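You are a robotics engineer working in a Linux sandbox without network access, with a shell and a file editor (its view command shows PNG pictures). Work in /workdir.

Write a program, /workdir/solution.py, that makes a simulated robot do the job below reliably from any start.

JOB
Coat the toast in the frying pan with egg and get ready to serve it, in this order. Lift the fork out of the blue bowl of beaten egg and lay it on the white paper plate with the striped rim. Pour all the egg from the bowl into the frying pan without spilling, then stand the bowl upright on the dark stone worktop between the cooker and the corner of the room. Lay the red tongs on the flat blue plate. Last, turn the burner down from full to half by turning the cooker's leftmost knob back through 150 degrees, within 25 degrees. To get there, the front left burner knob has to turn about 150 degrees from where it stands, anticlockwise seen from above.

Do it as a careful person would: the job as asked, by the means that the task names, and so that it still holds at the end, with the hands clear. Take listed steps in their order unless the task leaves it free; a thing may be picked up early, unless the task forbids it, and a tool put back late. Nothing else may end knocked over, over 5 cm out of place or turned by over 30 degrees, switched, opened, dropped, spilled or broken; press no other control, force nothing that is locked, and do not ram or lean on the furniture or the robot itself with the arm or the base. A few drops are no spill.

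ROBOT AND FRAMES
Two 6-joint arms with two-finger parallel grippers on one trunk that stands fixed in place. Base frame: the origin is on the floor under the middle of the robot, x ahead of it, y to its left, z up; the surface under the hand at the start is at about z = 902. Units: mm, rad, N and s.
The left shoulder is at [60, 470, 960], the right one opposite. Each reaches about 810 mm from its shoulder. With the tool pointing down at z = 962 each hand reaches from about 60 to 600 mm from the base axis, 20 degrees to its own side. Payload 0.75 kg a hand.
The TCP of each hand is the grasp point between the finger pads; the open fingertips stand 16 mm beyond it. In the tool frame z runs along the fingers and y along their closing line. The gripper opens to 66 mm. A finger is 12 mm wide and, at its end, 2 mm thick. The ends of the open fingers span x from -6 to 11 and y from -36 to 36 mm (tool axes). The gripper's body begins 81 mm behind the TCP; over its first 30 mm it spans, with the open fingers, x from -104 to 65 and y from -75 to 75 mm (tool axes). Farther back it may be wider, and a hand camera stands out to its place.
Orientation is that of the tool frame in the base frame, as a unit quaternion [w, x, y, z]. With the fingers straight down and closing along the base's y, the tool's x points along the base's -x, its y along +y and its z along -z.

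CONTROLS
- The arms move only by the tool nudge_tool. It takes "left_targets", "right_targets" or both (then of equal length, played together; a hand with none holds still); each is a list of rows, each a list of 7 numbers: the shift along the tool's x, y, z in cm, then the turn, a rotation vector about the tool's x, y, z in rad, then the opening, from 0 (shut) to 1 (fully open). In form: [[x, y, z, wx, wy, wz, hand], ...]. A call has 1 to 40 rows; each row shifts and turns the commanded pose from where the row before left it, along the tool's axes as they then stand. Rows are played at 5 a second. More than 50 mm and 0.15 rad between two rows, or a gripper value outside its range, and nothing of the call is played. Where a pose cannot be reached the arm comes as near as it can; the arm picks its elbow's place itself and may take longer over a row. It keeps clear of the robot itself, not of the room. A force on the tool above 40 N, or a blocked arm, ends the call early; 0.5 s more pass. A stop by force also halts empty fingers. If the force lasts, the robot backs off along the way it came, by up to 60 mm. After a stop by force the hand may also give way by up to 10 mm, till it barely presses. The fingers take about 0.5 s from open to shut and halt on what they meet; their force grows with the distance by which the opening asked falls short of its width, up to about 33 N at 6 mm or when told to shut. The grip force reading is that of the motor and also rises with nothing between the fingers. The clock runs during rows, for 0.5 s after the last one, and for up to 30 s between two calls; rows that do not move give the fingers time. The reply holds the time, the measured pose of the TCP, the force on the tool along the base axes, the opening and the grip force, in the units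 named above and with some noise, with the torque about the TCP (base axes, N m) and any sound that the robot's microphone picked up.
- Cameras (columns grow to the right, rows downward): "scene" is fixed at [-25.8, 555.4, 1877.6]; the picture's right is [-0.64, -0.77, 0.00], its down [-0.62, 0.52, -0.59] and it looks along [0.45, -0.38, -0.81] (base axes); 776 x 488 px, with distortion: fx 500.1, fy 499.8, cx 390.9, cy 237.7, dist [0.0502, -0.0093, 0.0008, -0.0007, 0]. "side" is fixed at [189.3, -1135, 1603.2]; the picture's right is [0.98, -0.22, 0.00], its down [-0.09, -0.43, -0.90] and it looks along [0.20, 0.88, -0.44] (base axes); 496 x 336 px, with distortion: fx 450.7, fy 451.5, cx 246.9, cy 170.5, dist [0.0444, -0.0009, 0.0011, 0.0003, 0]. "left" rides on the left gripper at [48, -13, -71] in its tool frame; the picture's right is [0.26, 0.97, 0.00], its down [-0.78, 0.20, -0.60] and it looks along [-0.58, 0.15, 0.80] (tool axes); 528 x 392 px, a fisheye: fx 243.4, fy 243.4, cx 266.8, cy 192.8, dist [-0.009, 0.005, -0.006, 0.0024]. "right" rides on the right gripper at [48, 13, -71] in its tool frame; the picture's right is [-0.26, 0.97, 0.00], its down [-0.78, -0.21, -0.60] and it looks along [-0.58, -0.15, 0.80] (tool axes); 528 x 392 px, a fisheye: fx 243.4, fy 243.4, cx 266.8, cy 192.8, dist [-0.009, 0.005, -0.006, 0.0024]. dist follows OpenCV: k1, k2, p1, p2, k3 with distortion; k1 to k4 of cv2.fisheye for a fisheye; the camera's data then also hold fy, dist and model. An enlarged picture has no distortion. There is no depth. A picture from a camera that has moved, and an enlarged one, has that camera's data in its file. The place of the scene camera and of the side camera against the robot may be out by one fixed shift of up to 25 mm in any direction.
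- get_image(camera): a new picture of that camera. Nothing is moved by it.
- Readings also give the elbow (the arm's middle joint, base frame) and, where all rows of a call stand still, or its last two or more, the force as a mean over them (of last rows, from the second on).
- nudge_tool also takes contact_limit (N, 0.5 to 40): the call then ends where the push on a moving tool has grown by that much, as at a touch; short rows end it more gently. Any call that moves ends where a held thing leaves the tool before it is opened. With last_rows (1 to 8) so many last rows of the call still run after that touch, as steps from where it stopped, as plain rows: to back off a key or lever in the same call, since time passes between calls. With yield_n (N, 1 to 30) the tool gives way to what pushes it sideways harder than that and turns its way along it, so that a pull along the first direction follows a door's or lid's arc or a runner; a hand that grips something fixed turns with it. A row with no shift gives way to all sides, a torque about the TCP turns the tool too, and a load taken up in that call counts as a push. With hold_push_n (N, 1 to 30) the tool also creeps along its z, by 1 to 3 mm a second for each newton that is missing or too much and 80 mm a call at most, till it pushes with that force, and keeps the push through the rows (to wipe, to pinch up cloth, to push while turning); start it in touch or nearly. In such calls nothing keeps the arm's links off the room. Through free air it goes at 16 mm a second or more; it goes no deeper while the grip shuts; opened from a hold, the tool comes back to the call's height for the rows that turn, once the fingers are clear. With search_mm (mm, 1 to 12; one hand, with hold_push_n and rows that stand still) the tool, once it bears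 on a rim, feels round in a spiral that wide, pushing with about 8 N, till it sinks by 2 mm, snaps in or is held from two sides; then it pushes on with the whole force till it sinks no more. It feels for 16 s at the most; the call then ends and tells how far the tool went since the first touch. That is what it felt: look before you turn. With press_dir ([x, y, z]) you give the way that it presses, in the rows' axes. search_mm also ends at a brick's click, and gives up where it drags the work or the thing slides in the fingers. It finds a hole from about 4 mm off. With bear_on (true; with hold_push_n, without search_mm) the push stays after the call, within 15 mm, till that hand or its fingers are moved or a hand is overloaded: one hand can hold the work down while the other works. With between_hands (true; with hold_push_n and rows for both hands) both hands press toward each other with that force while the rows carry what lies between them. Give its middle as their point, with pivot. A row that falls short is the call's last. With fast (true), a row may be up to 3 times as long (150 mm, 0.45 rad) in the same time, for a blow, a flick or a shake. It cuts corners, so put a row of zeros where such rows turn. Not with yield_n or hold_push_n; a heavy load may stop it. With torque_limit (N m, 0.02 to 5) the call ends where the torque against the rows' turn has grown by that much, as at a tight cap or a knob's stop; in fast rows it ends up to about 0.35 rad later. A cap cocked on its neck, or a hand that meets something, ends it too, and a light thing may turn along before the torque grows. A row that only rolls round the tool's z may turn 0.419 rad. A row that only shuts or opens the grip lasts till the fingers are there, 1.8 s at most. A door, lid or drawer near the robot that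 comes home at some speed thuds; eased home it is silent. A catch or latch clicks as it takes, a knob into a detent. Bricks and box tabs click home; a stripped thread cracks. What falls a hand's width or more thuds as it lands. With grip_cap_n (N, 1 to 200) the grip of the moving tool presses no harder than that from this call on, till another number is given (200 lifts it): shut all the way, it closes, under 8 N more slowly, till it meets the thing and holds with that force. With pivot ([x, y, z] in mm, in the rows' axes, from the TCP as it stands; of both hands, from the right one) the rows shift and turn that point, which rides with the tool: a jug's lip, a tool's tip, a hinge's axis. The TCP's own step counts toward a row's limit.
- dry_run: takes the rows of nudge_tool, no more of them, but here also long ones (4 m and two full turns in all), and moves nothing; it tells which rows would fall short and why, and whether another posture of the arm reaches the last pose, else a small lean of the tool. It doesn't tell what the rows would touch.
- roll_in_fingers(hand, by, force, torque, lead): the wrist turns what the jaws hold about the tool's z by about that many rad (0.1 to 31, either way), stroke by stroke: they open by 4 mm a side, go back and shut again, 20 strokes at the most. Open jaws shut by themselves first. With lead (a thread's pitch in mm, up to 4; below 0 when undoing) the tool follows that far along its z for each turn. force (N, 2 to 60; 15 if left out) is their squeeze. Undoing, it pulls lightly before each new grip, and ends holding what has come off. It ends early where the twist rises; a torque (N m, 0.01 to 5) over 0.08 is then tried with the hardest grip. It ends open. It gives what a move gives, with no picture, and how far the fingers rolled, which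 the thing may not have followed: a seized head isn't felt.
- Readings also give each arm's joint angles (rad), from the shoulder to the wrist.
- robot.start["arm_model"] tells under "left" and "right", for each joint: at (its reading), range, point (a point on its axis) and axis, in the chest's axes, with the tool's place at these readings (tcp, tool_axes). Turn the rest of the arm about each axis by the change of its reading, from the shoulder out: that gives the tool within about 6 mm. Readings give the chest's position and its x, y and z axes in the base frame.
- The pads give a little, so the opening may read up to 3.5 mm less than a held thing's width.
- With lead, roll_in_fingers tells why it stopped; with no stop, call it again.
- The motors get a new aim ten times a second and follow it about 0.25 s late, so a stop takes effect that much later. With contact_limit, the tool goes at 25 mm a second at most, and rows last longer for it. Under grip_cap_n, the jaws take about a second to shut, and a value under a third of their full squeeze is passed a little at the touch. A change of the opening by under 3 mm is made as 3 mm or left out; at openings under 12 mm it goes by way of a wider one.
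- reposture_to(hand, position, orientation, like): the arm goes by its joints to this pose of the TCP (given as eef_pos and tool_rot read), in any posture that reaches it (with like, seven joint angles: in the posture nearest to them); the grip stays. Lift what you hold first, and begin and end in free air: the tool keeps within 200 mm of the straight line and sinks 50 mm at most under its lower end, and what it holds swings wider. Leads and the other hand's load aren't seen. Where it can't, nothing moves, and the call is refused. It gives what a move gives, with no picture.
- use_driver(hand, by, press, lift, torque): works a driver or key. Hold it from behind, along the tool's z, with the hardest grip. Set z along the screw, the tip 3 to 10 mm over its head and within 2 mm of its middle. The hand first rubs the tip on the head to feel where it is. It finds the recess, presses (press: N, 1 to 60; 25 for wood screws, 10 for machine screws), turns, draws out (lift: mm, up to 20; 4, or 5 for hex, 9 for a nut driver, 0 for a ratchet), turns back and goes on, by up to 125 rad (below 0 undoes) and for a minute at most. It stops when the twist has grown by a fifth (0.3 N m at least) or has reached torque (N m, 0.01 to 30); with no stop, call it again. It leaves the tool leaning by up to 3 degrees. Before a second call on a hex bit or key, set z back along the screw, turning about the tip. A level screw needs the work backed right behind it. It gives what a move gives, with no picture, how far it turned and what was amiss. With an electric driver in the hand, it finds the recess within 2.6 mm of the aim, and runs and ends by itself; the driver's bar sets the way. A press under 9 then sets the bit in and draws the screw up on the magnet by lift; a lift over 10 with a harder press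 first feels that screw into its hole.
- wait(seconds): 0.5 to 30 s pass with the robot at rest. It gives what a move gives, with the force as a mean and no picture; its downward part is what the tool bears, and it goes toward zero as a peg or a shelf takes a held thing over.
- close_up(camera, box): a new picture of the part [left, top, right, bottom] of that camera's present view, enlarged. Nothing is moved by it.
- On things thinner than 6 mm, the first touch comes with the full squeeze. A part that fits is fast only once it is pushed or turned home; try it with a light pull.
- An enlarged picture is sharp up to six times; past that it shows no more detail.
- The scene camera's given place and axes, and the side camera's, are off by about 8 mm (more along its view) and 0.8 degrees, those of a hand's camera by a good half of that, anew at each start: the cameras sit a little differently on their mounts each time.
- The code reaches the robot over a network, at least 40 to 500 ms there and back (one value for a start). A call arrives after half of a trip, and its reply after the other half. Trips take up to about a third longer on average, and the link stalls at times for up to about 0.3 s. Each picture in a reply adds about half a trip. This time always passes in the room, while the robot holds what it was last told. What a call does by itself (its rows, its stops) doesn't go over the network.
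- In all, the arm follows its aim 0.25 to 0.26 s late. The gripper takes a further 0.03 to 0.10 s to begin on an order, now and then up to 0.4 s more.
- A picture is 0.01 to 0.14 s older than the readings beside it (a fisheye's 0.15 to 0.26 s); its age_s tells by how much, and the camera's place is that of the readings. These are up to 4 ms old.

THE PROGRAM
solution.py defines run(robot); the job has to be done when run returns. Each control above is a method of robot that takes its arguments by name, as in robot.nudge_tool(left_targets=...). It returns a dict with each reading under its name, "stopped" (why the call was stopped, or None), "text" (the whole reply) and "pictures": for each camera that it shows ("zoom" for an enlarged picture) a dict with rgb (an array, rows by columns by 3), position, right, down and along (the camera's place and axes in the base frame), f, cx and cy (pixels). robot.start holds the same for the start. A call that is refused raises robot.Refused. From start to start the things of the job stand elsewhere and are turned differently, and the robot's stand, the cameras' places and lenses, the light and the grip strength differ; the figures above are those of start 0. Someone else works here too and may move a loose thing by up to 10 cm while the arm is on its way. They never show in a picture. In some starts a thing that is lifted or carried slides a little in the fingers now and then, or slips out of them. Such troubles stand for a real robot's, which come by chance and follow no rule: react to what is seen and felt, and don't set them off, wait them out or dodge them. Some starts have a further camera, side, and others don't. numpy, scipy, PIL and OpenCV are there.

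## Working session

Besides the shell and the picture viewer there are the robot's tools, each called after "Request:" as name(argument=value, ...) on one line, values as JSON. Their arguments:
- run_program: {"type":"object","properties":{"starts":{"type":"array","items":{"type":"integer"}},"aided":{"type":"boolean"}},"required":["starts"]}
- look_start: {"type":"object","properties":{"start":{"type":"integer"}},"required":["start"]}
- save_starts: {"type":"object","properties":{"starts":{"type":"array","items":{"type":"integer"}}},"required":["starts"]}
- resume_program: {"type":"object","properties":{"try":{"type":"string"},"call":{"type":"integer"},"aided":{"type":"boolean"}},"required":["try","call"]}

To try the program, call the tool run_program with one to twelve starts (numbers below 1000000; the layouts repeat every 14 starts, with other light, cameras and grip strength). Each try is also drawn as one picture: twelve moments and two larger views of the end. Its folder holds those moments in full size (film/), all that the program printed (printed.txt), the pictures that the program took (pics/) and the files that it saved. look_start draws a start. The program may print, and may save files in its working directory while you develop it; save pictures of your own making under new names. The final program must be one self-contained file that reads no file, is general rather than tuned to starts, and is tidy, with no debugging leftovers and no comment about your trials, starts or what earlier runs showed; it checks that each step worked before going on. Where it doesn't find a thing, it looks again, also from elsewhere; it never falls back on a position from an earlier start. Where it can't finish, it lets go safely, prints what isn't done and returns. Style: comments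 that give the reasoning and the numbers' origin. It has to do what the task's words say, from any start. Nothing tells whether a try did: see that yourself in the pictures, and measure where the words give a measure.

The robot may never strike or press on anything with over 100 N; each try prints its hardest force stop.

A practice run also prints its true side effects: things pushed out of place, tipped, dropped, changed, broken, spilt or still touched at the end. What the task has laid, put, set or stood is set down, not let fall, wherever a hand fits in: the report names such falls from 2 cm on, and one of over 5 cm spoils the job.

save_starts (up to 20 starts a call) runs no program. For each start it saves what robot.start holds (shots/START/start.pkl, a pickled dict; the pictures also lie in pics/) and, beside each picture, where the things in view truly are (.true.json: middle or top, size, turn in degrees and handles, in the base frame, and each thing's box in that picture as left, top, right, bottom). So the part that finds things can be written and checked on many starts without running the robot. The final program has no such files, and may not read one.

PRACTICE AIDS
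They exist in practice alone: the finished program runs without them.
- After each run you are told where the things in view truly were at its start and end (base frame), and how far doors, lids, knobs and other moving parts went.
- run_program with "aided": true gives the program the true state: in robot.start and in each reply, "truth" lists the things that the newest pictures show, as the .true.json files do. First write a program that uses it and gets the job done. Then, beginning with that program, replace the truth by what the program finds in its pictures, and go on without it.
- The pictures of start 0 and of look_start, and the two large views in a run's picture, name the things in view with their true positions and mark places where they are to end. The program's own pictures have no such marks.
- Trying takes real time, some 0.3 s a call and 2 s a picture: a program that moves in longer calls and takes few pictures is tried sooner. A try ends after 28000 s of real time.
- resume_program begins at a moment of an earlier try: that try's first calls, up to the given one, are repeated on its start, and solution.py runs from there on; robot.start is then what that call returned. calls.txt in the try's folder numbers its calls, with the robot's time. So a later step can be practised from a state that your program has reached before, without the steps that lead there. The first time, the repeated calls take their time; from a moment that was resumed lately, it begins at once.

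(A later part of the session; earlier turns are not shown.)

Request:
run_program(starts=[0,2,5], aided=true)

```text
start 0: the program ran to its end; ended at 161 s after 97 calls; force stops 0; side effects: none; picture: runs/011_start0/film.png
truly, at the start (base frame, mm): salad fork middle [514.0, 307.0, 930.0], turned -175.0 degrees; paper plate middle [516.0, 536.0, 923.0], turned -8.0 degrees; plastic bowl middle [513.0, 308.0, 943.0], turned 175.0 degrees; frying pan middle [525.0, 45.0, 955.0], turned -179.0 degrees; corner worktop top [700.0, 460.0, 914.0], turned -90.0 degrees; tongs middle [465.0, -235.0, 929.0], turned -90.0 degrees; side plate middle [622.0, -250.0, 924.0], turned 94.0 degrees; front left burner knob middle [350.0, 102.0, 901.0], turned to 300.0 degrees (shut 0.0, open 300.0); front right burner knob middle [350.0, -482.0, 901.0], turned to 0.0 degrees (shut 0.0, open 300.0); rear right burner knob middle [350.0, -393.0, 901.0], turned to 0.0 degrees (shut 0.0, open 300.0); oven dial middle [339.0, -285.0, 899.0], turned to 0.0 degrees (shut 0.0, open 280.0); butter pat middle [487.0, 521.0, 921.0]; rear left burner knob middle [350.0, 13.0, 901.0], turned to 0.0 degrees (shut 0.0, open 300.0)
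truly, at the end (base frame, mm): salad fork middle [518.0, 538.0, 940.0], turned 180.0 degrees; paper plate middle [516.0, 536.0, 923.0], turned -8.0 degrees; plastic bowl middle [527.0, 309.0, 943.0], turned -176.0 degrees; frying pan middle [525.0, 45.0, 955.0], turned -179.0 degrees; corner worktop top [700.0, 460.0, 914.0], turned -90.0 degrees; tongs middle [465.0, -235.0, 929.0], turned -90.0 degrees; side plate middle [622.0, -250.0, 924.0], turned 94.0 degrees; front left burner knob middle [350.0, 102.0, 901.0], turned to 300.0 degrees (shut 0.0, open 300.0); rear right burner knob middle [350.0, -393.0, 901.0], turned to 0.0 degrees (shut 0.0, open 300.0); oven dial middle [339.0, -285.0, 899.0], turned to 0.0 degrees (shut 0.0, open 280.0); front right burner knob middle [350.0, -482.0, 901.0], turned to 0.0 degrees (shut 0.0, open 300.0); butter pat middle [487.0, 521.0, 921.0]; coffee maker switch middle [366.0, 738.0, 1126.0], slid to 0.0 (shut 0.0, open 16.0); coffee maker lid middle [364.0, 794.0, 1143.0], turned to -0.0 degrees (shut 0.0, open 95.0); rear left burner knob middle [350.0, 13.0, 901.0], turned to 0.0 degrees (shut 0.0, open 300.0)
truly, parts that move: front left burner knob turns from 0 (shut) to 300 (open) degrees: 300 at the start, 300 to 300 on the way, 300 at the end; front right burner knob turns from 0 (shut) to 300 (open) degrees: 0 at the start, 0 to 0 on the way, 0 at the end; rear right burner knob turns from 0 (shut) to 300 (open) degrees: 0 at the start, 0 to 0 on the way, 0 at the end; oven dial turns from 0 (shut) to 280 (open) degrees: 0 at the start, 0 to 0 on the way, 0 at the end; rear left burner knob turns from 0 (shut) to 300 (open) degrees: 0 at the start, 0 to 0 on the way, 0 at the end; pan cabinet drawer slides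 from 0 (shut) to 392 (open) mm: 0 at the start, 0 to 0 on the way, 0 at the end; coffee maker switch slides from 0 (shut) to 16 (open) mm: 0 at the start, 0 to 0 on the way, 0 at the end; coffee maker lid turns from 0 (shut) to 95 (open) degrees: -0 at the start, -0 to -0 on the way, -0 at the end
5 -0.   2.5] rot=[ 0.1 -0.5  0.3] m=82 F=[  2.  -0. -11.] w=3.5 g=33.1 
   view 32 right wall=469
  > held bowl [ 10.9 -11.6   2. ] -1.7168202167190785 [-0.8  2.5  0. ]
  > pan None
  > pour 23.634486473313643 (array([-135.,  120.]), 45)
   t=129.8 wall=474 l n=4  p=[ 592.  267. 1042.] off=[0.1 0.4 4.3] rot=[ 0.3 -0.4 -0.1] m=81 F=[ -1.  -0. -11.] w=3.5 g=33.4 
   t=131.8 wall=479 r n=7  p=[ 473. -114. 1165.] off=[-0.3 -0.2 -3.7] rot=[-0.7  0.   0.5] m=49 F=[-14. -13. -13.] w=65.9 g=0.1 
   view 33 right wall=485
  > held bowl [ 4.6 -5.4  8. ] 0.8143274748285805 [-3.  5.  0.]
  > pan None
  > pour 23.60741557023438 (array([-135.,  120.]), 45)
   t=133.6 wall=490 l n=4  p=[ 594.  266. 1036.] off=[ 1.9 -0.2 -1.3] rot=[ 0.3 -0.2 -0.1] m=81 F=[-11.   5.  -5.] w=3.5 g=33.3 
   t=136.4 wall=502 r n=11  p=[ 607. -214. 1067.] off=[0.3 1.9 3.7] rot=[ 0.2 -0.5  0.2] m=31 F=[-28.  -3.  -5.] w=65.9 g=0.1 
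   view 34 right wall=507
  > held bowl [ 4.  -6.3  6.5] 7.692878495353671 [-2.5 -0.6  0. ]
  > pan None
  > pour 23.597825718695145 (array([-135.,  120.]), 45)
   t=138.3 wall=511 l n=4  p=[ 591.  264. 1032.] off=[-1.  -2.4  2.7] rot=[-0.3 -0.4  0.2] m=80 F=[-18.   7.  -9.] w=3.5 g=32.7 
   view 35 right wall=526
  > held bowl [10.3 -4.7  2.2] 6.052033873909261 [-0.6 -2.5 -0. ]
  > pan None
Stopped while pouring the egg into the pan: the pan is not to be seen.
Not done: pouring the egg into the pan; standing the bowl on the worktop; laying the tongs on the blue plate; turning the burner down
   t=142.1 wall=537 l n=15  p=[ 506.  396. 1040.] off=[-1.4  1.8 -0.2] rot=[ 0.1  0.1 -0. ] m=48 F=[17. -4.  1.] w=3.5 g=32.8 
   t=143.9 wall=546 l n=6  p=[507. 396. 978.] off=[-0.1  1.2  2.9] rot=[-0.1 -0.3  0. ] m=44 F=[1. 0. 6.] w=3.5 g=32.8 
   t=144.9 wall=549 l n=2  p=[507. 394. 974.] off=[-0.4 -0.5 -0.9] rot=[-0.1 -0.1 -0.2] m=44 F=[-3.  2. -0.] w=3.5 g=33.4 
   t=146.5 wall=554 l n=5  p=[507. 394. 960.] off=[ 0.1 -0.8  5. ] rot=[-0.5 -0.4  0. ] m=43 F=[-0.  1.  9.] w=3.5 g=33.0 
   t=147.9 wall=576 l n=2  p=[507. 394. 959.] off=[-0.1 -0.5  3.7] rot=[-0.5 -0.4  0.6] m=47 F=[0. 1. 6.] w=36.5 g=0.0 
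   t=149.9 wall=593 l n=7  p=[ 507.  394. 1044.] off=[-0.2 -0.7  3.5] rot=[-0.4 -0.9  0.8] m=53 F=[ 2.  0. -9.] w=36.5 g=0.0 
   t=156.8 wall=611 l n=30  p=[ 297.  378. 1150.] off=[-2.6  2.4  4.3] rot=[-0.1 -0.7 -0.3] m=73 F=[ 2. -1. -7.] w=65.9 g=0.0 
   t=161.2 wall=620 r n=19  p=[ 299. -374. 1143.] off=[-0.6  2.  -2.2] rot=[ 0.1  0.5 -0.1] m=69 F=[ 4.  0. -6.] w=65.9 g=0.1

start 2: the program ran to its end; ended at 175 s after 98 calls; force stops 0; side effects: none; picture: runs/011_start2/film.png
truly, at the start (base frame, mm): salad fork middle [514.0, 267.0, 930.0], turned -6.0 degrees; paper plate middle [459.0, 484.0, 923.0], turned -175.0 degrees; plastic bowl middle [515.0, 266.0, 943.0], turned -16.0 degrees; frying pan middle [466.0, 25.0, 955.0], turned 155.0 degrees; corner worktop top [650.0, 410.0, 914.0], turned -90.0 degrees; tongs middle [415.0, -285.0, 929.0], turned -90.0 degrees; side plate middle [581.0, -330.0, 924.0], turned -9.0 degrees; front left burner knob middle [300.0, 52.0, 901.0], turned to 300.0 degrees (shut 0.0, open 300.0); rear right burner knob middle [300.0, -443.0, 901.0], turned to 0.0 degrees (shut 0.0, open 300.0); front right burner knob middle [300.0, -532.0, 901.0], turned to 0.0 degrees (shut 0.0, open 300.0); oven dial middle [289.0, -335.0, 899.0], turned to 0.0 degrees (shut 0.0, open 280.0); rear left burner knob middle [300.0, -37.0, 901.0], turned to 0.0 degrees (shut 0.0, open 300.0); buttered toast middle [539.0, -8.0, 926.0]
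truly, at the end (base frame, mm): salad fork middle [465.0, 484.0, 938.0], turned 1.0 degrees; paper plate middle [459.0, 484.0, 923.0], turned -175.0 degrees; plastic bowl middle [522.0, 269.0, 943.0], turned -12.0 degrees; frying pan middle [466.0, 25.0, 955.0], turned 155.0 degrees; corner worktop top [650.0, 410.0, 914.0], turned -90.0 degrees; tongs middle [415.0, -285.0, 929.0], turned -90.0 degrees; side plate middle [581.0, -330.0, 924.0], turned -9.0 degrees; front left burner knob middle [300.0, 52.0, 901.0], turned to 300.0 degrees (shut 0.0, open 300.0); oven dial middle [289.0, -335.0, 899.0], turned to 0.0 degrees (shut 0.0, open 280.0); rear right burner knob middle [300.0, -443.0, 901.0], turned to 0.0 degrees (shut 0.0, open 300.0); front right burner knob middle [300.0, -532.0, 901.0], turned to 0.0 degrees (shut 0.0, open 300.0); butter pat middle [484.0, 505.0, 921.0]; coffee maker lid middle [314.0, 744.0, 1143.0], turned to -0.0 degrees (shut 0.0, open 95.0); steel carafe middle [326.0, 734.0, 980.0], turned -32.0 degrees; rear left burner knob middle [300.0, -37.0, 901.0], turned to 0.0 degrees (shut 0.0, open 300.0); coffee maker middle [306.0, 785.0, 1026.0], turned 10.0 degrees
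truly, parts that move: front left burner knob turns from 0 (shut) to 300 (open) degrees: 300 at the start, 300 to 300 on the way, 300 at the end; rear right burner knob turns from 0 (shut) to 300 (open) degrees: 0 at the start, 0 to 0 on the way, 0 at the end; front right burner knob turns from 0 (shut) to 300 (open) degrees: 0 at the start, 0 to 0 on the way, 0 at the end; oven dial turns from 0 (shut) to 280 (open) degrees: 0 at the start, 0 to 0 on the way, 0 at the end; rear left burner knob turns from 0 (shut) to 300 (open) degrees: 0 at the start, 0 to 0 on the way, 0 at the end; coffee maker lid turns from 0 (shut) to 95 (open) degrees: -0 at the start, -0 to -0 on the way, -0 at the end; right browning dial turns from 0 (shut) to 250 (open) degrees: 100 at the start, 100 to 100 on the way, 100 at the end; coffee maker switch slides from 0 (shut) to 16 (open) mm: 0 at the start, 0 to 0 on the way, 0 at the end
 rot=[ 0.2  1.1 -0. ] m=44 F=[-23.  12. -11.] w=3.5 g=33.0 
   t=140.6 wall=465 l n=2  p=[ 603.  179. 1042.] off=[ 0.6 -2.   0.7] rot=[-0.3  0.2 -0. ] m=43 F=[-21.  11.  -8.] w=3.5 g=33.1 
   view 32 right wall=471
  > held bowl [ 1.8  2.9 -1.6] -1.8888346087238794 [-1.4  0.4  0. ]
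  > pan None
  > pour 21.91230435054655 (array([-150.,  135.]), 30)
   t=142.7 wall=477 l n=4  p=[ 605.  181. 1043.] off=[ 2.9 -0.8  2.3] rot=[-0.3 -0.6  0.1] m=44 F=[ 26. -16.   4.] w=3.5 g=33.3 
   t=144.8 wall=482 r n=7  p=[ 403. -175. 1161.] off=[ 0.9 -1.4 -5.3] rot=[-1.1 -0.1 -0. ] m=118 F=[13. 10.  9.] w=66.0 g=0.1 
   view 33 right wall=492
  > held bowl [0.3 5.8 0.3] 2.9985822708914815 [ 0.7 -1.9  0. ]
  > pan None
  > pour 21.921308931866673 (array([-150.,  135.]), 30)
   t=146.9 wall=497 l n=4  p=[ 600.  184. 1041.] off=[-1.9  2.3 -0.6] rot=[0.2 0.5 0.1] m=43 F=[ 23. -13.   1.] w=3.5 g=33.2 
   t=149.6 wall=504 r n=10  p=[ 538. -251. 1131.] off=[ 0.1 -0.1  3.9] rot=[0.2 0.  0.3] m=46 F=[-22.  -2. -10.] w=66.0 g=0.0 
   view 34 right wall=509
  > held bowl [ 1.6  3.6 -1. ] 1.6110210893845913 [ 0.8 -1.8 -0. ]
  > pan None
  > pour 21.9323997642944 (array([-150.,  135.]), 30)
   t=151.6 wall=514 l n=4  p=[ 602.  182. 1040.] off=[ 0.2  0.8 -1.6] rot=[ 0.2 -0.3  0.1] m=44 F=[-10.   6.  -4.] w=3.5 g=32.9 
   view 35 right wall=519
  > held bowl [ 6.9  5.  -2.6] 1.6124440211347775 [ 1.3 -2.9 -0. ]
  > pan None
Stopped while pouring the egg into the pan: the pan is not to be seen.
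Not done: pouring the egg into the pan; standing the bowl on the worktop; laying the tongs on the blue plate; turning the burner down
   t=156.5 wall=533 l n=19  p=[ 480.  342. 1050.] off=[ 1.1 -2.5 10.3] rot=[-1.2 -1.3 -0.3] m=141 F=[15. -8. -1.] w=3.5 g=32.9 
   t=158.6 wall=552 l n=7  p=[478. 345. 976.] off=[-1.1  0.2  0.7] rot=[-0.2 -0.1  0.2] m=110 F=[ 2. -1.  5.] w=3.5 g=32.5 
   t=160.5 wall=557 l n=6  p=[479. 344. 958.] off=[ 0.5 -0.2  3. ] rot=[-0.1 -0.3 -0. ] m=101 F=[-2. -0.  7.] w=3.5 g=32.7 
   t=162.6 wall=581 l n=2  p=[480. 344. 958.] off=[ 0.6 -0.2  3.2] rot=[ 0.1 -0.2 -0.2] m=101 F=[-2.  2. -1.] w=35.5 g=0.0 
   t=164.7 wall=597 l n=7  p=[ 479.  347. 1044.] off=[-0.2  3.   4.4] rot=[-0.7 -0.7  0.1] m=140 F=[  0.  -1. -10.] w=35.5 g=0.0 
   t=170.8 wall=611 l n=26  p=[ 298.  379. 1148.] off=[-1.8  2.8  3.5] rot=[ 0.4 -0.2  0.3] m=70 F=[11. -5.  8.] w=66.0 g=0.0 
   t=175.1 wall=623 r n=18  p=[ 301. -375. 1145.] off=[0.6 1.4 0.7] rot=[ 1.  -1.3  0.1] m=78 F=[10.  3.  7.] w=66.0 g=0.1

start 5: the program ran to its end; ended at 216 s after 112 calls; force stops 3, the hardest at 43 N; side effects: none; picture: runs/011_start5/film.png
truly, at the start (base frame, mm): salad fork middle [564.0, 267.0, 930.0], turned -6.0 degrees; paper plate middle [533.0, 519.0, 923.0], turned 72.0 degrees; plastic bowl middle [565.0, 266.0, 943.0], turned -16.0 degrees; frying pan middle [516.0, 25.0, 955.0], turned 155.0 degrees; corner worktop top [700.0, 410.0, 914.0], turned -90.0 degrees; tongs middle [465.0, -285.0, 929.0], turned -90.0 degrees; side plate middle [620.0, -270.0, 924.0], turned -90.0 degrees; front left burner knob middle [350.0, 52.0, 901.0], turned to 300.0 degrees (shut 0.0, open 300.0); rear right burner knob middle [350.0, -443.0, 901.0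], turned to 0.0 degrees (shut 0.0, open 300.0); front right burner knob middle [350.0, -532.0, 901.0], turned to 0.0 degrees (shut 0.0, open 300.0); oven dial middle [339.0, -335.0, 899.0], turned to 0.0 degrees (shut 0.0, open 280.0); rear left burner knob middle [350.0, -37.0, 901.0], turned to 0.0 degrees (shut 0.0, open 300.0)
truly, at the end (base frame, mm): salad fork middle [542.0, 521.0, 937.0], turned -1.0 degrees; paper plate middle [533.0, 519.0, 923.0], turned 72.0 degrees; plastic bowl middle [571.0, 287.0, 943.0], turned -30.0 degrees; frying pan middle [516.0, 25.0, 955.0], turned 155.0 degrees; corner worktop top [700.0, 410.0, 914.0], turned -90.0 degrees; tongs middle [477.0, -374.0, 929.0], turned -102.0 degrees; side plate middle [620.0, -270.0, 924.0], turned -90.0 degrees; front left burner knob middle [350.0, 52.0, 901.0], turned to 300.0 degrees (shut 0.0, open 300.0); oven dial middle [339.0, -335.0, 899.0], turned to 0.0 degrees (shut 0.0, open 280.0); rear right burner knob middle [350.0, -443.0, 901.0], turned to 0.0 degrees (shut 0.0, open 300.0); front right burner knob middle [350.0, -532.0, 901.0], turned to 0.0 degrees (shut 0.0, open 300.0); butter pat middle [543.0, 488.0, 921.0]; coffee maker lid middle [364.0, 744.0, 1143.0], turned to -0.0 degrees (shut 0.0, open 95.0); steel carafe middle [376.0, 734.0, 980.0], turned -32.0 degrees; rear left burner knob middle [350.0, -37.0, 901.0], turned to 0.0 degrees (shut 0.0, open 300.0); coffee maker middle [356.0, 785.0, 1026.0], turned 10.0 degrees
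truly, parts that move: front left burner knob turns from 0 (shut) to 300 (open) degrees: 300 at the start, 300 to 300 on the way, 300 at the end; rear right burner knob turns from 0 (shut) to 300 (open) degrees: 0 at the start, 0 to 0 on the way, 0 at the end; front right burner knob turns from 0 (shut) to 300 (open) degrees: 0 at the start, 0 to 0 on the way, 0 at the end; oven dial turns from 0 (shut) to 280 (open) degrees: 0 at the start, 0 to 0 on the way, 0 at the end; rear left burner knob turns from 0 (shut) to 300 (open) degrees: 0 at the start, 0 to 0 on the way, 0 at the end; coffee maker switch slides from 0 (shut) to 16 (open) mm: 0 at the start, 0 to 0 on the way, 0 at the end; coffee maker lid turns from 0 (shut) to 95 (open) degrees: -0 at the start, -0 to -0 on the way, -0 at the end; pan cabinet drawer slides from 0 (shut) to 392 (open) mm: 0 at the start, 0 to 0 on the way, 0 at the end
  t=190.1 wall=623 l n=25  p=[ 538.  309. 1088.] off=[-0.   1.2  2.8] rot=[ 0.7 -0.5  0.4] m=36 F=[-21.   7. -13.] w=65.8 g=0.1 
   view 36 left wall=633
  > bowl Thing(at=array([569.3, 287.8, 970.4]), score=0.002763092185594178, ears=2.6179938779914944)
  > STEP laying the tongs on the blue plate
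   t=194.0 wall=639 r n=12  p=[ 427. -310. 1114.] off=[ 0.3 -1.2 -0. ] rot=[-0.4  0.3 -0.3] m=68 F=[17.  6.  7.] w=66.0 g=0.0 
   view 37 right wall=644
  > tongs Thing(at=array([ 451.5, -281.5,  928.7]), score=0.364514023065567, yaw=4.729842272904634)
   t=199.1 wall=653 r n=14  p=[ 452. -247. 1016.] off=[1.5 1.3 0.2] rot=[-0.  -0.1 -0.4] m=54 F=[-17. -13.  -5.] w=66.0 g=0.0 
   view 38 right wall=657
  > grip [-33.3   0.    7.3] hover Thing(at=array([ 449.5, -281.5,  928.7]), score=0.5369952321052551, yaw=4.694935687864747)
   t=201.7 wall=662 r n=4  p=[ 449. -246.  971.] off=[-0.7  2.3  0.2] rot=[ 0.7 -0.2  0.4] m=74 F=[3. 3. 6.] w=66.0 g=0.1 
   t=203.6 wall=670 r n=5  p=[ 450. -246.  957.] off=[ 0.1  2.5 21.2] rot=[ 0.4 -2.6 -0.6] m=83 F=[-2.  4. 26.] w=65.0 g=0.1 
   t=205.1 wall=673 r n=3  p=[ 450. -246.  957.] off=[ 0.1  2.5 21.3] rot=[-0.  -3.  -0.4] m=83 F=[-1.  2.  2.] w=65.5 g=0.2 stopped in row 3 (right hand): the force on the tool passed its limit at 40 N (the readings are from after the stop); the commanded pose is now the measured one
   t=206.6 wall=676 r n=3  p=[ 451. -246.  957.] off=[ 1.4  2.3 21.3] rot=[ 0.2 -3.3 -0.2] m=84 F=[-1.  0.  2.] w=65.8 g=0.1 stopped in row 3 (right hand): the force on the tool passed its limit at 43 N (the readings are from after the stop); the commanded pose is now the measured one
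   t=208.2 wall=679 r n=3  p=[ 452. -246.  957.] off=[ 2.1  2.6 21.3] rot=[ 0.3 -3.4 -0.3] m=83 F=[-2. -0.  2.] w=65.5 g=0.0 stopped in row 3 (right hand): the force on the tool passed its limit at 40 N (the readings are from after the stop); the commanded pose is now the measured one
Stopped while laying the tongs on the blue plate: the right arm is held up: stopped in row 3 (right hand): the force on the tool passed its limit at 40 N (the readings are from after the stop); the commanded pose is now the measured one.
Not done: laying the tongs on the blue plate; turning the burner down
   t=211.5 wall=685 l n=12  p=[ 299.  382. 1151.] off=[-1.1  6.2  7.3] rot=[-0.3 -1.6  0.2] m=75 F=[10. -3.  6.] w=65.8 g=0.1 
   t=216.2 wall=693 r n=19  p=[ 296. -379. 1143.] off=[-4.3 -3.  -0.7] rot=[ 0.6 -0.8  1.4] m=71 F=[12.  4.  7.] w=66.0 g=0.1
```

```bash
cd /workdir && cat dev/load.py dev/show.py; cut -c1-220 runs/011_start5/printed.txt
```

```text
import pickle,sys,time,glob,os
exec(open('/workdir/dev/p1_core.py').read())
exec(open('/workdir/dev/p0_dev.py').read())
for f in sorted(glob.glob('/workdir/dev/p[2-8]*.py')): exec(open(f).read())
np.set_printoptions(precision=1,suppress=True,linewidth=200)
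_st=pickle.load(open('/workdir/shots/1/start.pkl','rb'))
def load(run):
    d=pickle.load(open(f'/workdir/runs/{run}/log.pkl','rb')); V=[]
    ch={h:Chain(h,_st['arm_model'][h],[0,0,960]) for h in('left','right')}
    for x in d['views']:
        v=View.__new__(View); v.__dict__.update(x); v.layers={}
        if x.get('model',1) is None: V.append(None); continue
        if len(v.dist)==4: v.dist=np.r_[v.dist[::-1],1]
        if x['chain']:
            v.chain=ch['left' if x['chain'][0]<0 else 'right']; v.chain.adopt(x['chain'][1])
        V.append(v)
    d['ch']=ch
    return V,d
def ortho(v,o,a,b,ra,rb,s=4,grid=10,gamma=1.0):
    A=np.arange(ra[0],ra[1],1/s);B=np.arange(rb[0],rb[1],1/s)
    P=np.array(o,float)+A[None,:,None]*np.array(a,float)+B[:,None,None]*np.array(b,float)
    im=(255*(v.sample(P)/255.)**gamma).astype(np.uint8)[...,::-1].copy(); ov=im.copy()
    for k in range(int(np.ceil(ra[0]/grid))*grid,int(ra[1]),grid):
        x=int((k-ra[0])*s); cv2.line(ov,(x,0),(x,len(B)),(0,255,0) if k else (0,0,255),1); cv2.putText(im,str(k),(x+1,10),0,0.33,(255,255,0),1); cv2.putText(ov,str(k),(x+1,10),0,0.33,(255,255,0),1)
    for k in range(int(np.ceil(rb[0]/grid))*grid,int(rb[1]),grid):
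        y=int((k-rb[0])*s); cv2.line(ov,(0,y),(len(A),y),(0,255,0) if k else (0,0,255),1); cv2.putText(im,str(k),(0,y-1),0,0.33,(255,255,0),1); cv2.putText(ov,str(k),(0,y-1),0,0.33,(255,255,0),1)
    return cv2.addWeighted(im,0.7,ov,0.3,0)
def tile(ims,cols,out='/tmp/m.png'):
    h=max(i.shape[0] for i in ims);w=max(i.shape[1] for i in ims)
    ims=[np.pad(i,((0,h-i.shape[0]),(0,w-i.shape[1]),(0,0))) for i in ims]; ims+=[ims[0]*0]*(-len(ims)%cols)
    cv2.imwrite(out,np.vstack([np.hstack(ims[k:k+cols]) for k in range(0,len(ims),cols)]))
def tri(obs):
    O=np.array([v.C for v,_ in obs]);D=np.array([(v.bearings(u)@v.R.T)[0] for v,u in obs]);M=np.eye(3)-D[:,:,None]*D[:,None,:]
    x=np.linalg.solve(M.sum(0),np.einsum('nij,nj->i',M,O)); return x,norm(np.einsum('nij,nj->ni',M,x-O),axis=1)
exec(open('/workdir/dev/load.py').read())
V,d=load(sys.argv[1]); ims=[]
for i in map(int,sys.argv[3:]):
    im=V[i].rgb[...,::-1].copy(); im=cv2.resize(im,(int(im.shape[1]*392/im.shape[0]),392),interpolation=cv2.INTER_AREA); cv2.putText(im,str(i),(3,14),0,0.5,(0,255,255),1); ims.append(im)
tile(ims,int(sys.argv[2]))
  > STEP finding the things
   t=1.5 wall=3 l n=4  p=[ 329.  132. 1139.] off=[-1.1  1.9  7. ] rot=[-0.4 -0.2  0.2] m=32 F=[-3.  1.  4.] w=66.0 g=0.0 
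   view 0 left wall=7
   t=4.0 wall=10 l n=5  p=[ 400.   92. 1129.] off=[ 0.4  2.3 -2.6] rot=[ 0.1  0.1 -0.1] m=31 F=[-0.  1.  4.] w=66.0 g=0.1 
   view 1 left wall=14
   t=6.4 wall=17 l n=5  p=[ 469.   58. 1110.] off=[-0.7 -2.1 -1.9] rot=[ 0.4  0.3 -0.1] m=42 F=[-6.  5.  0.] w=66.0 g=0.0 
   view 2 left wall=25
   t=9.3 wall=30 l n=7  p=[ 445.  170. 1110.] off=[  5.1  -0.2 -12.1] rot=[ 0.2  1.3 -0.1] m=91 F=[17. -9.  5.] w=66.0 g=0.2 
   view 3 left wall=34
   t=12.8 wall=40 l n=10  p=[ 450.  259. 1112.] off=[-0.2 -0.6 -0. ] rot=[-0.1  0.1  0.3] m=40 F=[14. -7.  4.] w=66.0 g=0.1 
   view 4 left wall=47
   t=16.1 wall=52 l n=10  p=[ 461.  268. 1103.] off=[ 1.3 -1.6  0.5] rot=[-0.5 -0.4 -0.3] m=43 F=[ 0. -1.  6.] w=66.0 g=0.0 
   view 5 left wall=56
   t=19.3 wall=62 l n=9  p=[ 450.  301. 1121.] off=[-0.2  0.9 -1.4] rot=[-0.3  0.2  0.5] m=74 F=[17. -9. 10.] w=66.0 g=0.0 
   view 6 left wall=69
   t=23.0 wall=74 l n=11  p=[ 478.  329. 1095.] off=[-2.3 -1.4  2.6] rot=[ 0.1 -0.1 -1. ] m=136 F=[13. -7.  6.] w=66.0 g=0.1 
   view 7 left wall=84
   t=26.0 wall=89 l n=8  p=[ 440.  429. 1121.] off=[-0.3 -1.  -1.4] rot=[-0.3 -0.4 -0.5] m=106 F=[-14.   6.  -9.] w=66.0 g=0.0 
   view 8 left wall=94
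   t=28.8 wall=98 l n=6  p=[ 481.  521. 1106.] off=[ 0.9  0.5 -5.6] rot=[0.2 0.8 0.8] m=84 F=[-14.  -3. -10.] w=66.0 g=0.1 
   view 9 left wall=102
   t=31.4 wall=106 l n=6  p=[ 381.  406. 1153.] off=[1.  6.3 1.4] rot=[-0.   0.2  0.3] m=64 F=[ 2.  1. -8.] w=66.0 g=0.0 
   view 10 left wall=112
  > left [48 27 29 36 42 61 30 36 50 39 53] [0.0, 0.34, -1.04, 1.84, 0.63, 0.33] [ 2.9  0.9 -3.2]
  > bowl Thing(at=array([563.5, 266. , 970.1]), score=0.0024437336021047563, ears=2.7576202181510405)
  > paper plate Thing(at=array([534.5, 520.4, 925. ]), score=0.0033027099670649134)
  > pan Thing(at=array([587.9, -10.5, 962.1]), score=0.0019275150610746185)
  > pan's handle Thing(yaw=2.6790804018112957, score=0.697403301298008)
   t=41.7 wall=130 l n=17  p=[ 282.   50. 1068.] off=[-8.2 -3.   3.7] rot=[ 0.2 -1.   0.1] m=47 F=[-0.  2.  1.] w=66.0 g=0.1 
   view 11 left wall=136
  > knob None None [0.4 4.3 5.7 0.2 1.9]
   t=44.0 wall=139 l n=4  p=[ 289.   52. 1064.] off=[-1.5 -0.5  0.4] rot=[ 0.3 -0.9 -0.3] m=48 F=[-2.  2.  3.] w=66.0 g=0.1 
   view 12 left wall=143
  > knob Thing(at=array([315.9,  13.5, 874.1]), score=0.5626214742660522) (array([350.6,  54. , 888.2]), 58.00000000000001, 0.38086662) [0.2 0.1 0.2 0.2 0. ]
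   t=48.5 wall=149 l n=15  p=[ 300.  378. 1147.] off=[0.  1.7 3.4] rot=[-1.3 -0.8  0.1] m=77 F=[ 8. -5.  6.] w=66.0 g=0.1 
   t=51.4 wall=157 r n=10  p=[ 331. -130. 1141.] off=[ 1.  -0.2 -1.7] rot=[-0.4  0.1  0.2] m=27 F=[-13. -18. -16.] w=66.0 g=0.0 
   view 13 right wall=161
   t=54.0 wall=165 r n=5  p=[ 397.  -90. 1145.] off=[-2.8 -0.5  1.5] rot=[-0.5  0.1 -0.3] m=21 F=[-14. -18. -15.] w=66.0 g=0.0 
   view 14 right wall=177
   t=56.3 wall=181 r n=5  p=[ 470.  -57. 1119.] off=[ 0.3  2.9 -3.7] rot=[-0.5 -0.4  0.2] m=37 F=[ 8. 10. 10.] w=66.0 g=0.1 
   view 15 right wall=184
   t=59.4 wall=187 r n=8  p=[ 448. -167. 1118.] off=[  7.9   2.7 -14.7] rot=[-0.6  1.6 -0.4] m=83 F=[18. 10.  6.] w=66.0 g=0.1 
   view 16 right wall=193
   t=62.5 wall=197 r n=9  p=[ 449. -262. 1126.] off=[-1.3 -1.5  2.6] rot=[ 0.6 -0.1 -0.3] m=34 F=[16.  9. 10.] w=66.0 g=0.0 
   view 17 right wall=200
   t=65.8 wall=205 r n=9  p=[ 459. -272. 1121.] off=[-1.  -1.5  7.8] rot=[ 0.1 -1.1 -0.1] m=35 F=[2. 2. 8.] w=66.0 g=0.0 
   view 18 right wall=211
   t=68.7 wall=215 r n=8  p=[ 450. -299. 1128.] off=[ 0.5  0.9 -4.7] rot=[0.2 0.5 0.2] m=67 F=[18. 10. 12.] w=66.0 g=0.0 
   view 19 right wall=220
   t=72.3 wall=225 r n=11  p=[ 478. -330. 1105.] off=[-1.9  0.3  1.8] rot=[ 0.3 -0.  -0.1] m=143 F=[14.  7.  6.] w=66.0 g=0.0 
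   view 20 right wall=232
   t=75.3 wall=235 r n=8  p=[ 437. -432. 1134.] off=[-3.2 -1.7  1. ] rot=[-0.   0.1 -0.3] m=96 F=[-13.  -6. -10.] w=66.0 g=0.1 
   view 21 right wall=238
   t=77.8 wall=242 r n=6  p=[ 481. -519. 1122.] off=[ 1.2  0.8 -1.3] rot=[ 0.3 -0.1  0.2] m=77 F=[-16.   3. -13.] w=66.0 g=0.1 
   view 22 right wall=253
   t=80.4 wall=256 r n=6  p=[ 380. -402. 1162.] off=[ 0.4 -1.7 -1.1] rot=[-0.2  0.1 -0.1] m=57 F=[ 2. -1. -8.] w=66.0 g=0.1 
   view 23 right wall=260
  > right [35 27 35 59 29 43 49 25 34 39 48] [-0.0, 0.44, -1.17, -1.8, -1.75, 1.14] [-6.3 -1.1  3.4]
  > blue plate Thing(at=array([ 621.5, -269.5,  931.7]), score=0.002545973616474639)
  > tongs Thing(at=array([ 453.5, -281.5,  928.1]), score=0.5858030319213867, yaw=4.694935687864747)
  > STEP laying the fork on the paper plate
   t=94.0 wall=287 l n=12  p=[ 525.  293. 1077.] off=[-2.2 -2.1 -4.1] rot=[0.2 0.4 0.4] m=61 F=[-17.   8.  -7.] w=66.0 g=0.0 
   view 24 left wall=294
  > bowl Thing(at=array([563.3, 266.2, 970.7]), score=0.002778063296056763, ears=2.897246558310587)
   t=96.4 wall=297 l n=5  p=[ 539.  287. 1043.] off=[-1.2 -2.   1. ] rot=[-0.2 -0.1 -0.5] m=53 F=[-21.   7.  -9.] w=66.0 g=0.0 
   view 25 left wall=302
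  > fork Thing(at=array([556.6, 267.1, 935.7]), score=0.513929009437561, yaw=6.1086523819801535)
   t=99.2 wall=306 l n=5  p=[ 557.  268. 1020.] off=[ 1.1  0.7 -1.1] rot=[-0.4  0.3 -0. ] m=48 F=[-18.   8.  -5.] w=66.0 g=0.1 
   view 26 left wall=311
  > grip [-1.   0.   4.9] hover Thing(at=array([556.7, 268.3, 935.7]), score=0.4444881081581116, yaw=6.213372137099813)
   t=101.9 wall=316 l n=4  p=[556. 269. 972.] off=[ 0.1  0.5 -3.6] rot=[ 0.3  0.4 -0.3] m=67 F=[-6.  4.  1.] w=30.0 g=0.0 
   t=103.2 wall=318 l n=2  p=[556. 268. 972.] off=[ 0.6  0.1 -3.6] rot=[ 0.2  0.2 -0.3] m=67 F=[ 3.  0. -0.] w=30.0 g=0.0 
   t=104.5 wall=321 l n=2  p=[555. 269. 972.] off=[-0.5  0.3 -3.6] rot=[0.1 0.5 0.3] m=67 F=[ 3. -0. -4.] w=30.0 g=0.1 
   t=106.3 wall=328 l n=5  p=[556. 268. 945.] off=[ 0.7 -0.6  4.3] rot=[-0.3 -0.2  0.1] m=78 F=[ 3. -2.  7.] w=30.0 g=0.1 
   t=107.6 wall=331 l n=2  p=[556. 268. 940.] off=[-0.2 -0.1 -0.4] rot=[-0.1 -0.2  0.1] m=80 F=[2. 1. 5.] w=30.0 g=0.0 
   t=109.3 wall=335 l n=3  p=[555. 268. 940.] off=[-0.5 -0.6 -0.8] rot=[ 0.2 -0.3  0.2] m=80 F=[-2.  2.  5.] w=7.9 g=28.3 
   t=110.9 wall=340 l n=4  p=[557. 268. 956.] off=[ 0.8 -0.4 -4.6] rot=[ 0.3  0.1 -0.3] m=73 F=[ 2. -1. -9.] w=7.9 g=28.0 
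  > lay 0.44780412829236393 0.0
   t=114.8 wall=353 l n=15  p=[532. 520. 997.] off=[-1.2 -0.3 -3.2] rot=[-0.5  0.4  0. ] m=115 F=[19.  1.  3.] w=7.9 g=28.0 
   view 27 left wall=359
  > plate Thing(at=array([534.5, 520.6, 925.7]), score=0.0026767988582579844)
   t=117.0 wall=363 l n=4  p=[534. 521. 965.] off=[ 0.3  0.1 -1.1] rot=[-0.4  0.3 -0. ] m=129 F=[2. 0. 7.] w=7.9 g=28.4 
   t=118.9 wall=371 l n=5  p=[535. 521. 947.] off=[2.  0.4 1.8] rot=[ 0.1 -0.6 -0.2] m=137 F=[5. 1. 9.] w=7.9 g=28.0 
   t=120.5 wall=375 l n=2  p=[534. 521. 946.] off=[0.9 0.3 0.2] rot=[ 0.2 -0.3 -0.4] m=138 F=[2. 1. 5.] w=29.8 g=0.1 
   t=122.7 wall=380 l n=7  p=[ 534.  520. 1032.] off=[ 0.5 -0.3  1. ] rot=[ 0.2 -0.  -0.5] m=98 F=[ 2. -0. -9.] w=29.8 g=0.0 
   t=125.0 wall=384 l n=6  p=[ 521.  534. 1046.] off=[-0.7  1.8  0.6] rot=[0.2 0.3 0.3] m=62 F=[-13.  -1.  -5.] w=65.8 g=0.1 
   view 28 left wall=397
  > fork Thing(at=array([540.1, 522.4, 945.7]), score=0.5695263147354126, yaw=-0.017453292519943295)
  > STEP pouring the egg into the pan
   t=129.8 wall=404 r n=15  p=[ 512. -210. 1164.] off=[-0.3  1.4  0.1] rot=[-0.4 -0.5  0.2] m=49 F=[-16.  -6.  -9.] w=66.0 g=0.0 
   view 29 right wall=409
   t=133.6 wall=415 l n=12  p=[ 528.  298. 1085.] off=[0.7 2.8 3.4] rot=[-0.  -0.5  0.8] m=59 F=[-17.   8.  -8.] w=65.8 g=0.1 
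   view 30 left wall=421
  > bowl Thing(at=array([563.2, 266. , 970.5]), score=0.0029204684613420256, ears=2.8623399732707004)
  > rim grip 40.83828218324415 119.99999999999999 [ 87.   -7.7 -12. ]
   t=140.9 wall=431 l n=23  p=[ 526.  343. 1043.] off=[-0.3 -2.7  5. ] rot=[-0.5 -0.6 -0.3] m=138 F=[13. -8.  3.] w=65.8 g=0.0 
   view 31 left wall=437
  > hover Thing(at=array([562.5, 265.6, 969.8]), score=0.0023572264611272722, ears=2.827433388230814)
   t=143.4 wall=439 l n=5  p=[527. 345. 996.] off=[ 0.4 -0.   2.4] rot=[-0.4 -0.1  0.2] m=116 F=[ 1. -2.  6.] w=35.9 g=0.0 
   t=145.3 wall=442 l n=5  p=[526. 346. 958.] off=[-0.5  0.7 -1. ] rot=[-0.  -0.2  0.2] m=99 F=[2. 1. 7.] w=35.9 g=0.1 
   t=147.0 wall=453 l n=3  p=[525. 345. 956.] off=[-1.1  0.  -2.1] rot=[ 0.5  0.  -0.6] m=98 F=[-0. -1.  7.] w=3.9 g=28.1 
   t=148.6 wall=465 l n=4  p=[524. 344. 972.] off=[-2.1 -0.9 -6. ] rot=[ 0.8  0.5 -0.9] m=107 F=[  2.  -1. -12.] w=3.9 g=27.6 
  > pour 21.276242573398523 (array([-135.,  120.]), 30)
   t=152.9 wall=481 l n=16  p=[ 580.  203. 1029.] off=[-3.1 -2.2 -6.4] rot=[ 1.   1.  -0.7] m=83 F=[ 2. -2.  4.] w=3.9 g=27.8 
   t=154.3 wall=484 l n=2  p=[ 583.  206. 1028.] off=[ 0.1  0.9 -7.9] rot=[ 0.5  0.6 -0.2] m=84 F=[ 17. -12.  -1.] w=3.9 g=27.9 
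   t=155.6 wall=488 l n=2  p=[ 582.  208. 1034.] off=[-0.6  2.3 -1.9] rot=[0.5 0.2 0. ] m=84 F=[  2.  -2. -13.] w=3.9 g=28.1 
   view 32 right wall=493
  > held bowl [  1.7 -12.7  10. ] 5.543232418369968 [ 0.6  2.9 -0. ]
  > pan Thing(at=array([597. ,  -8.6, 965.8]), score=0.0012094013319934951)
   t=157.8 wall=498 l n=4  p=[ 587.  203. 1044.] off=[0.1 0.2 4.5] rot=[-0.5 -0.2  0.3] m=78 F=[-15.  14.  -9.] w=3.9 g=28.2 
   t=159.7 wall=507 l n=4  p=[ 591.  200. 1043.] off=[ 0.7  0.2 -0.5] rot=[ 0.1 -0.1 -0. ] m=75 F=[-14.  13.  -6.] w=3.9 g=27.9 
   t=161.4 wall=512 l n=4  p=[ 593.  196. 1048.] off=[-0.2 -0.3 -0.2] rot=[-0.1  0.2  0. ] m=71 F=[-17.  14.  -9.] w=3.9 g=27.9 
   t=162.9 wall=516 l n=3  p=[ 595.  194. 1051.] off=[-1.1 -0.3  0.1] rot=[ 0.2 -0.   0. ] m=69 F=[-12.  11.  -6.] w=3.9 g=27.8 
   t=164.3 wall=520 l n=3  p=[ 599.  193. 1052.] off=[ 0.5  0.9 -1.4] rot=[ 0.1 -0.1 -0.1] m=67 F=[-17.  15.  -7.] w=3.9 g=27.9 
   t=167.4 wall=528 l n=11  p=[ 599.  191. 1055.] off=[ 0.5 -1.   1. ] rot=[-0.2 -0.2 -0.1] m=65 F=[-14.  12.  -8.] w=3.9 g=27.8 
   view 33 right wall=537
   t=170.8 wall=545 l n=10  p=[ 584.  203. 1035.] off=[ 0.6 -1.8 -1.9] rot=[ 0.2  0.  -0.4] m=81 F=[ 21. -16.   1.] w=4.0 g=27.6 
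   view 34 right wall=551
  > held bowl [  2.6 -14.1   7.8] 3.7439046906381783 [ 0.3  2.7 -0. ]
   view 35 left wall=571
  > egg nan 0.23673019373129628
  > STEP standing the bowl on the worktop
  > stand [565.6 284.  970.7] 105.00000000000001
   t=175.7 wall=585 l n=15  p=[ 550.  370. 1012.] off=[-0.4 -0.5  3.6] rot=[-0.5 -0.4  0. ] m=80 F=[17. -8. -2.] w=4.0 g=28.2 
   t=177.3 wall=591 l n=4  p=[552. 371. 975.] off=[1.1 1.1 1.1] rot=[0.1 0.1 0.2] m=62 F=[1. 0. 6.] w=4.0 g=27.9 
   t=179.4 wall=600 l n=6  p=[551. 370. 957.] off=[ 0.9 -0.4  2.9] rot=[-0.1 -0.2 -0.4] m=49 F=[ 3. -2.  6.] w=4.0 g=27.5 
   t=181.7 wall=606 l n=2  p=[551. 369. 957.] off=[ 0.8 -0.8  2.9] rot=[ 0.1 -0.  -0.8] m=49 F=[-4.  1. -2.] w=35.9 g=0.1 
   t=184.0 wall=610 l n=7  p=[ 551.  371. 1046.] off=[0.3 1.1 7.6] rot=[-0.6 -0.6  0.1] m=100 F=[ 2. -0. -8.] w=35.9 g=0.0 
   t=190.1 wall=623 l n=25  p=[ 538.  309. 1088.] off=[-0.   1.2  2.8] rot=[ 0.7 -0.5  0.4] m=36 F=[-21.   7. -13.] w=65.8 g=0.1 
   view 36 left wall=633
  > bowl Thing(at=array([569.3, 287.8, 970.4]), score=0.002763092185594178, ears=2.6179938779914944)
  > STEP laying the tongs on the blue plate
   t=194.0 wall=639 r n=12  p=[ 427. -310. 1114.] off=[ 0.3 -1.2 -0. ] rot=[-0.4  0.3 -0.3] m=68 F=[17.  6.  7.] w=66.0 g=0.0 
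   view 37 right wall=644
  > tongs Thing(at=array([ 451.5, -281.5,  928.7]), score=0.364514023065567, yaw=4.729842272904634)
   t=199.1 wall=653 r n=14  p=[ 452. -247. 1016.] off=[1.5 1.3 0.2] rot=[-0.  -0.1 -0.4] m=54 F=[-17. -13.  -5.] w=66.0 g=0.0 
   view 38 right wall=657
  > grip [-33.3   0.    7.3] hover Thing(at=array([ 449.5, -281.5,  928.7]), score=0.5369952321052551, yaw=4.694935687864747)
   t=201.7 wall=662 r n=4  p=[ 449. -246.  971.] off=[-0.7  2.3  0.2] rot=[ 0.7 -0.2  0.4] m=74 F=[3. 3. 6.] w=66.0 g=0.1 
   t=203.6 wall=670 r n=5  p=[ 450. -246.  957.] off=[ 0.1  2.5 21.2] rot=[ 0.4 -2.6 -0.6] m=83 F=[-2.  4. 26.] w=65.0 g=0.1 
   t=205.1 wall=673 r n=3  p=[ 450. -246.  957.] off=[ 0.1  2.5 21.3] rot=[-0.  -3.  -0.4] m=83 F=[-1.  2.  2.] w=65.5 g=0.2 stopped in row 3 (right hand): the force on the tool passed its limit at 40 N (the readings are
   t=206.6 wall=676 r n=3  p=[ 451. -246.  957.] off=[ 1.4  2.3 21.3] rot=[ 0.2 -3.3 -0.2] m=84 F=[-1.  0.  2.] w=65.8 g=0.1 stopped in row 3 (right hand): the force on the tool passed its limit at 43 N (the readings are
   t=208.2 wall=679 r n=3  p=[ 452. -246.  957.] off=[ 2.1  2.6 21.3] rot=[ 0.3 -3.4 -0.3] m=83 F=[-2. -0.  2.] w=65.5 g=0.0 stopped in row 3 (right hand): the force on the tool passed its limit at 40 N (the readings are
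Stopped while laying the tongs on the blue plate: the right arm is held up: stopped in row 3 (right hand): the force on the tool passed its limit at 40 N (the readings are from after the stop); the commanded pose is now 
Not done: laying the tongs on the blue plate; turning the burner down
   t=211.5 wall=685 l n=12  p=[ 299.  382. 1151.] off=[-1.1  6.2  7.3] rot=[-0.3 -1.6  0.2] m=75 F=[10. -3.  6.] w=65.8 g=0.1 
   t=216.2 wall=693 r n=19  p=[ 296. -379. 1143.] off=[-4.3 -3.  -0.7] rot=[ 0.6 -0.8  1.4] m=71 F=[12.  4.  7.] w=66.0 g=0.1 
```

View /workdir/runs/011_start5/film.png

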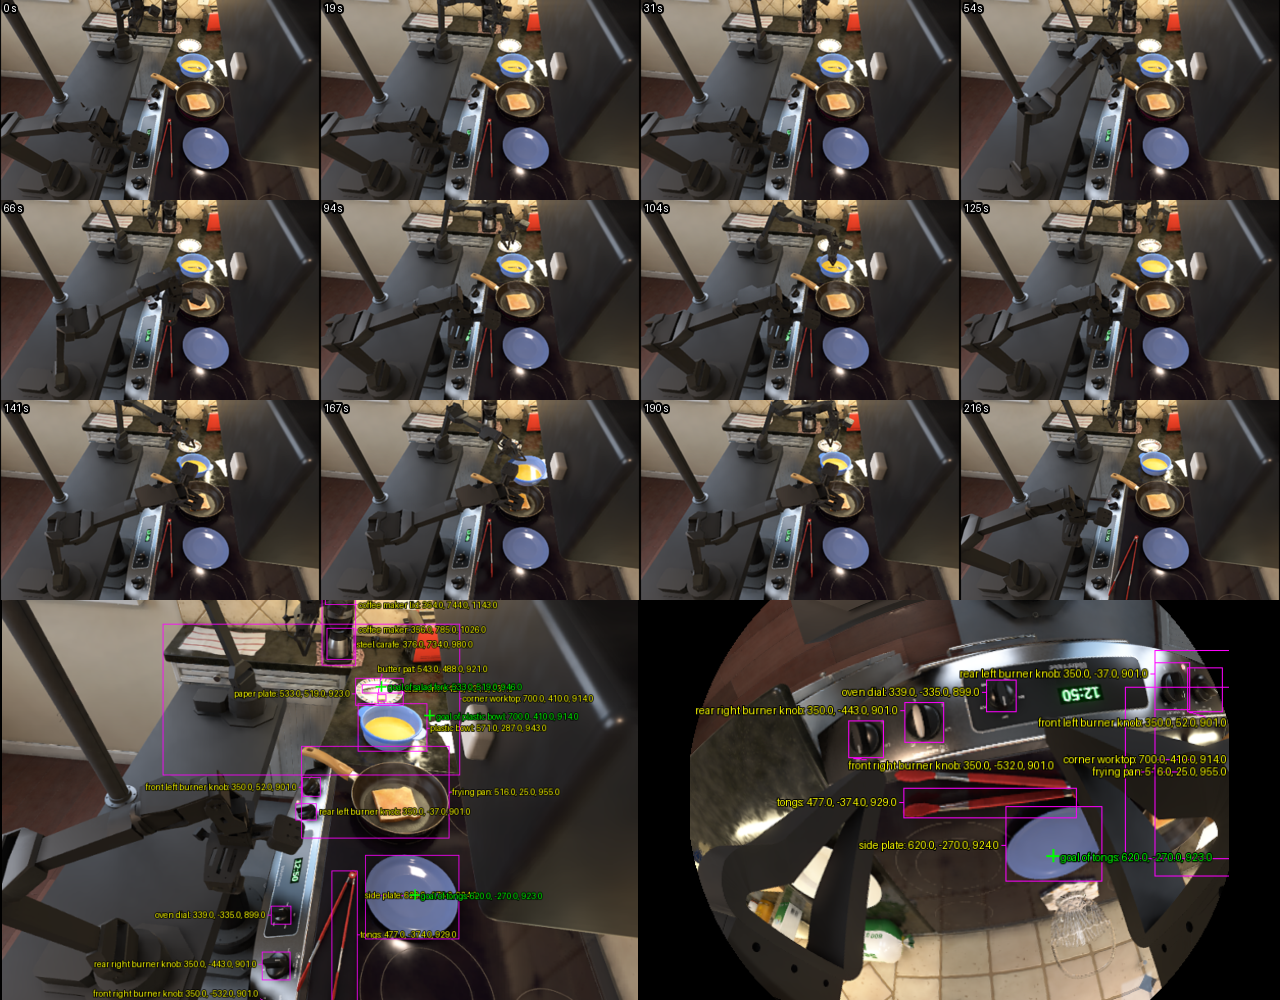

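```bash
cd /workdir && python3 dev/show.py 011_start5 3 37 38 32 33 35 11 && cp /tmp/m.png /tmp/m1.png && python3 dev/show.py 011_start0 3 29 32 33 34 35 && ls runs/011_start5 runs/011_start5/film && tail -20 runs/011_start5/calls.txt | cut -c1-200
```

```text
runs/011_start5:
calls.txt
film
film.png
log.pkl
pics
printed.txt
solution.py

runs/011_start5/film:
00_0s.png
01_19s.png
02_31s.png
03_54s.png
04_66s.png
05_94s.png
06_104s.png
07_125s.png
08_141s.png
09_167s.png
10_190s.png
11_216s.png
93 171.1 s get_image
94 171.7 s get_image
95 175.7 s nudge_tool
96 177.3 s nudge_tool
97 179.4 s nudge_tool
98 181.7 s nudge_tool
99 184.0 s nudge_tool
100 190.1 s nudge_tool
101 190.5 s get_image
102 194.0 s nudge_tool
103 194.4 s get_image
104 199.1 s nudge_tool
105 199.4 s get_image
106 201.7 s nudge_tool
107 203.6 s nudge_tool
108 205.1 s nudge_tool
109 206.6 s nudge_tool
110 208.2 s nudge_tool
111 211.5 s nudge_tool
112 216.2 s nudge_tool
```

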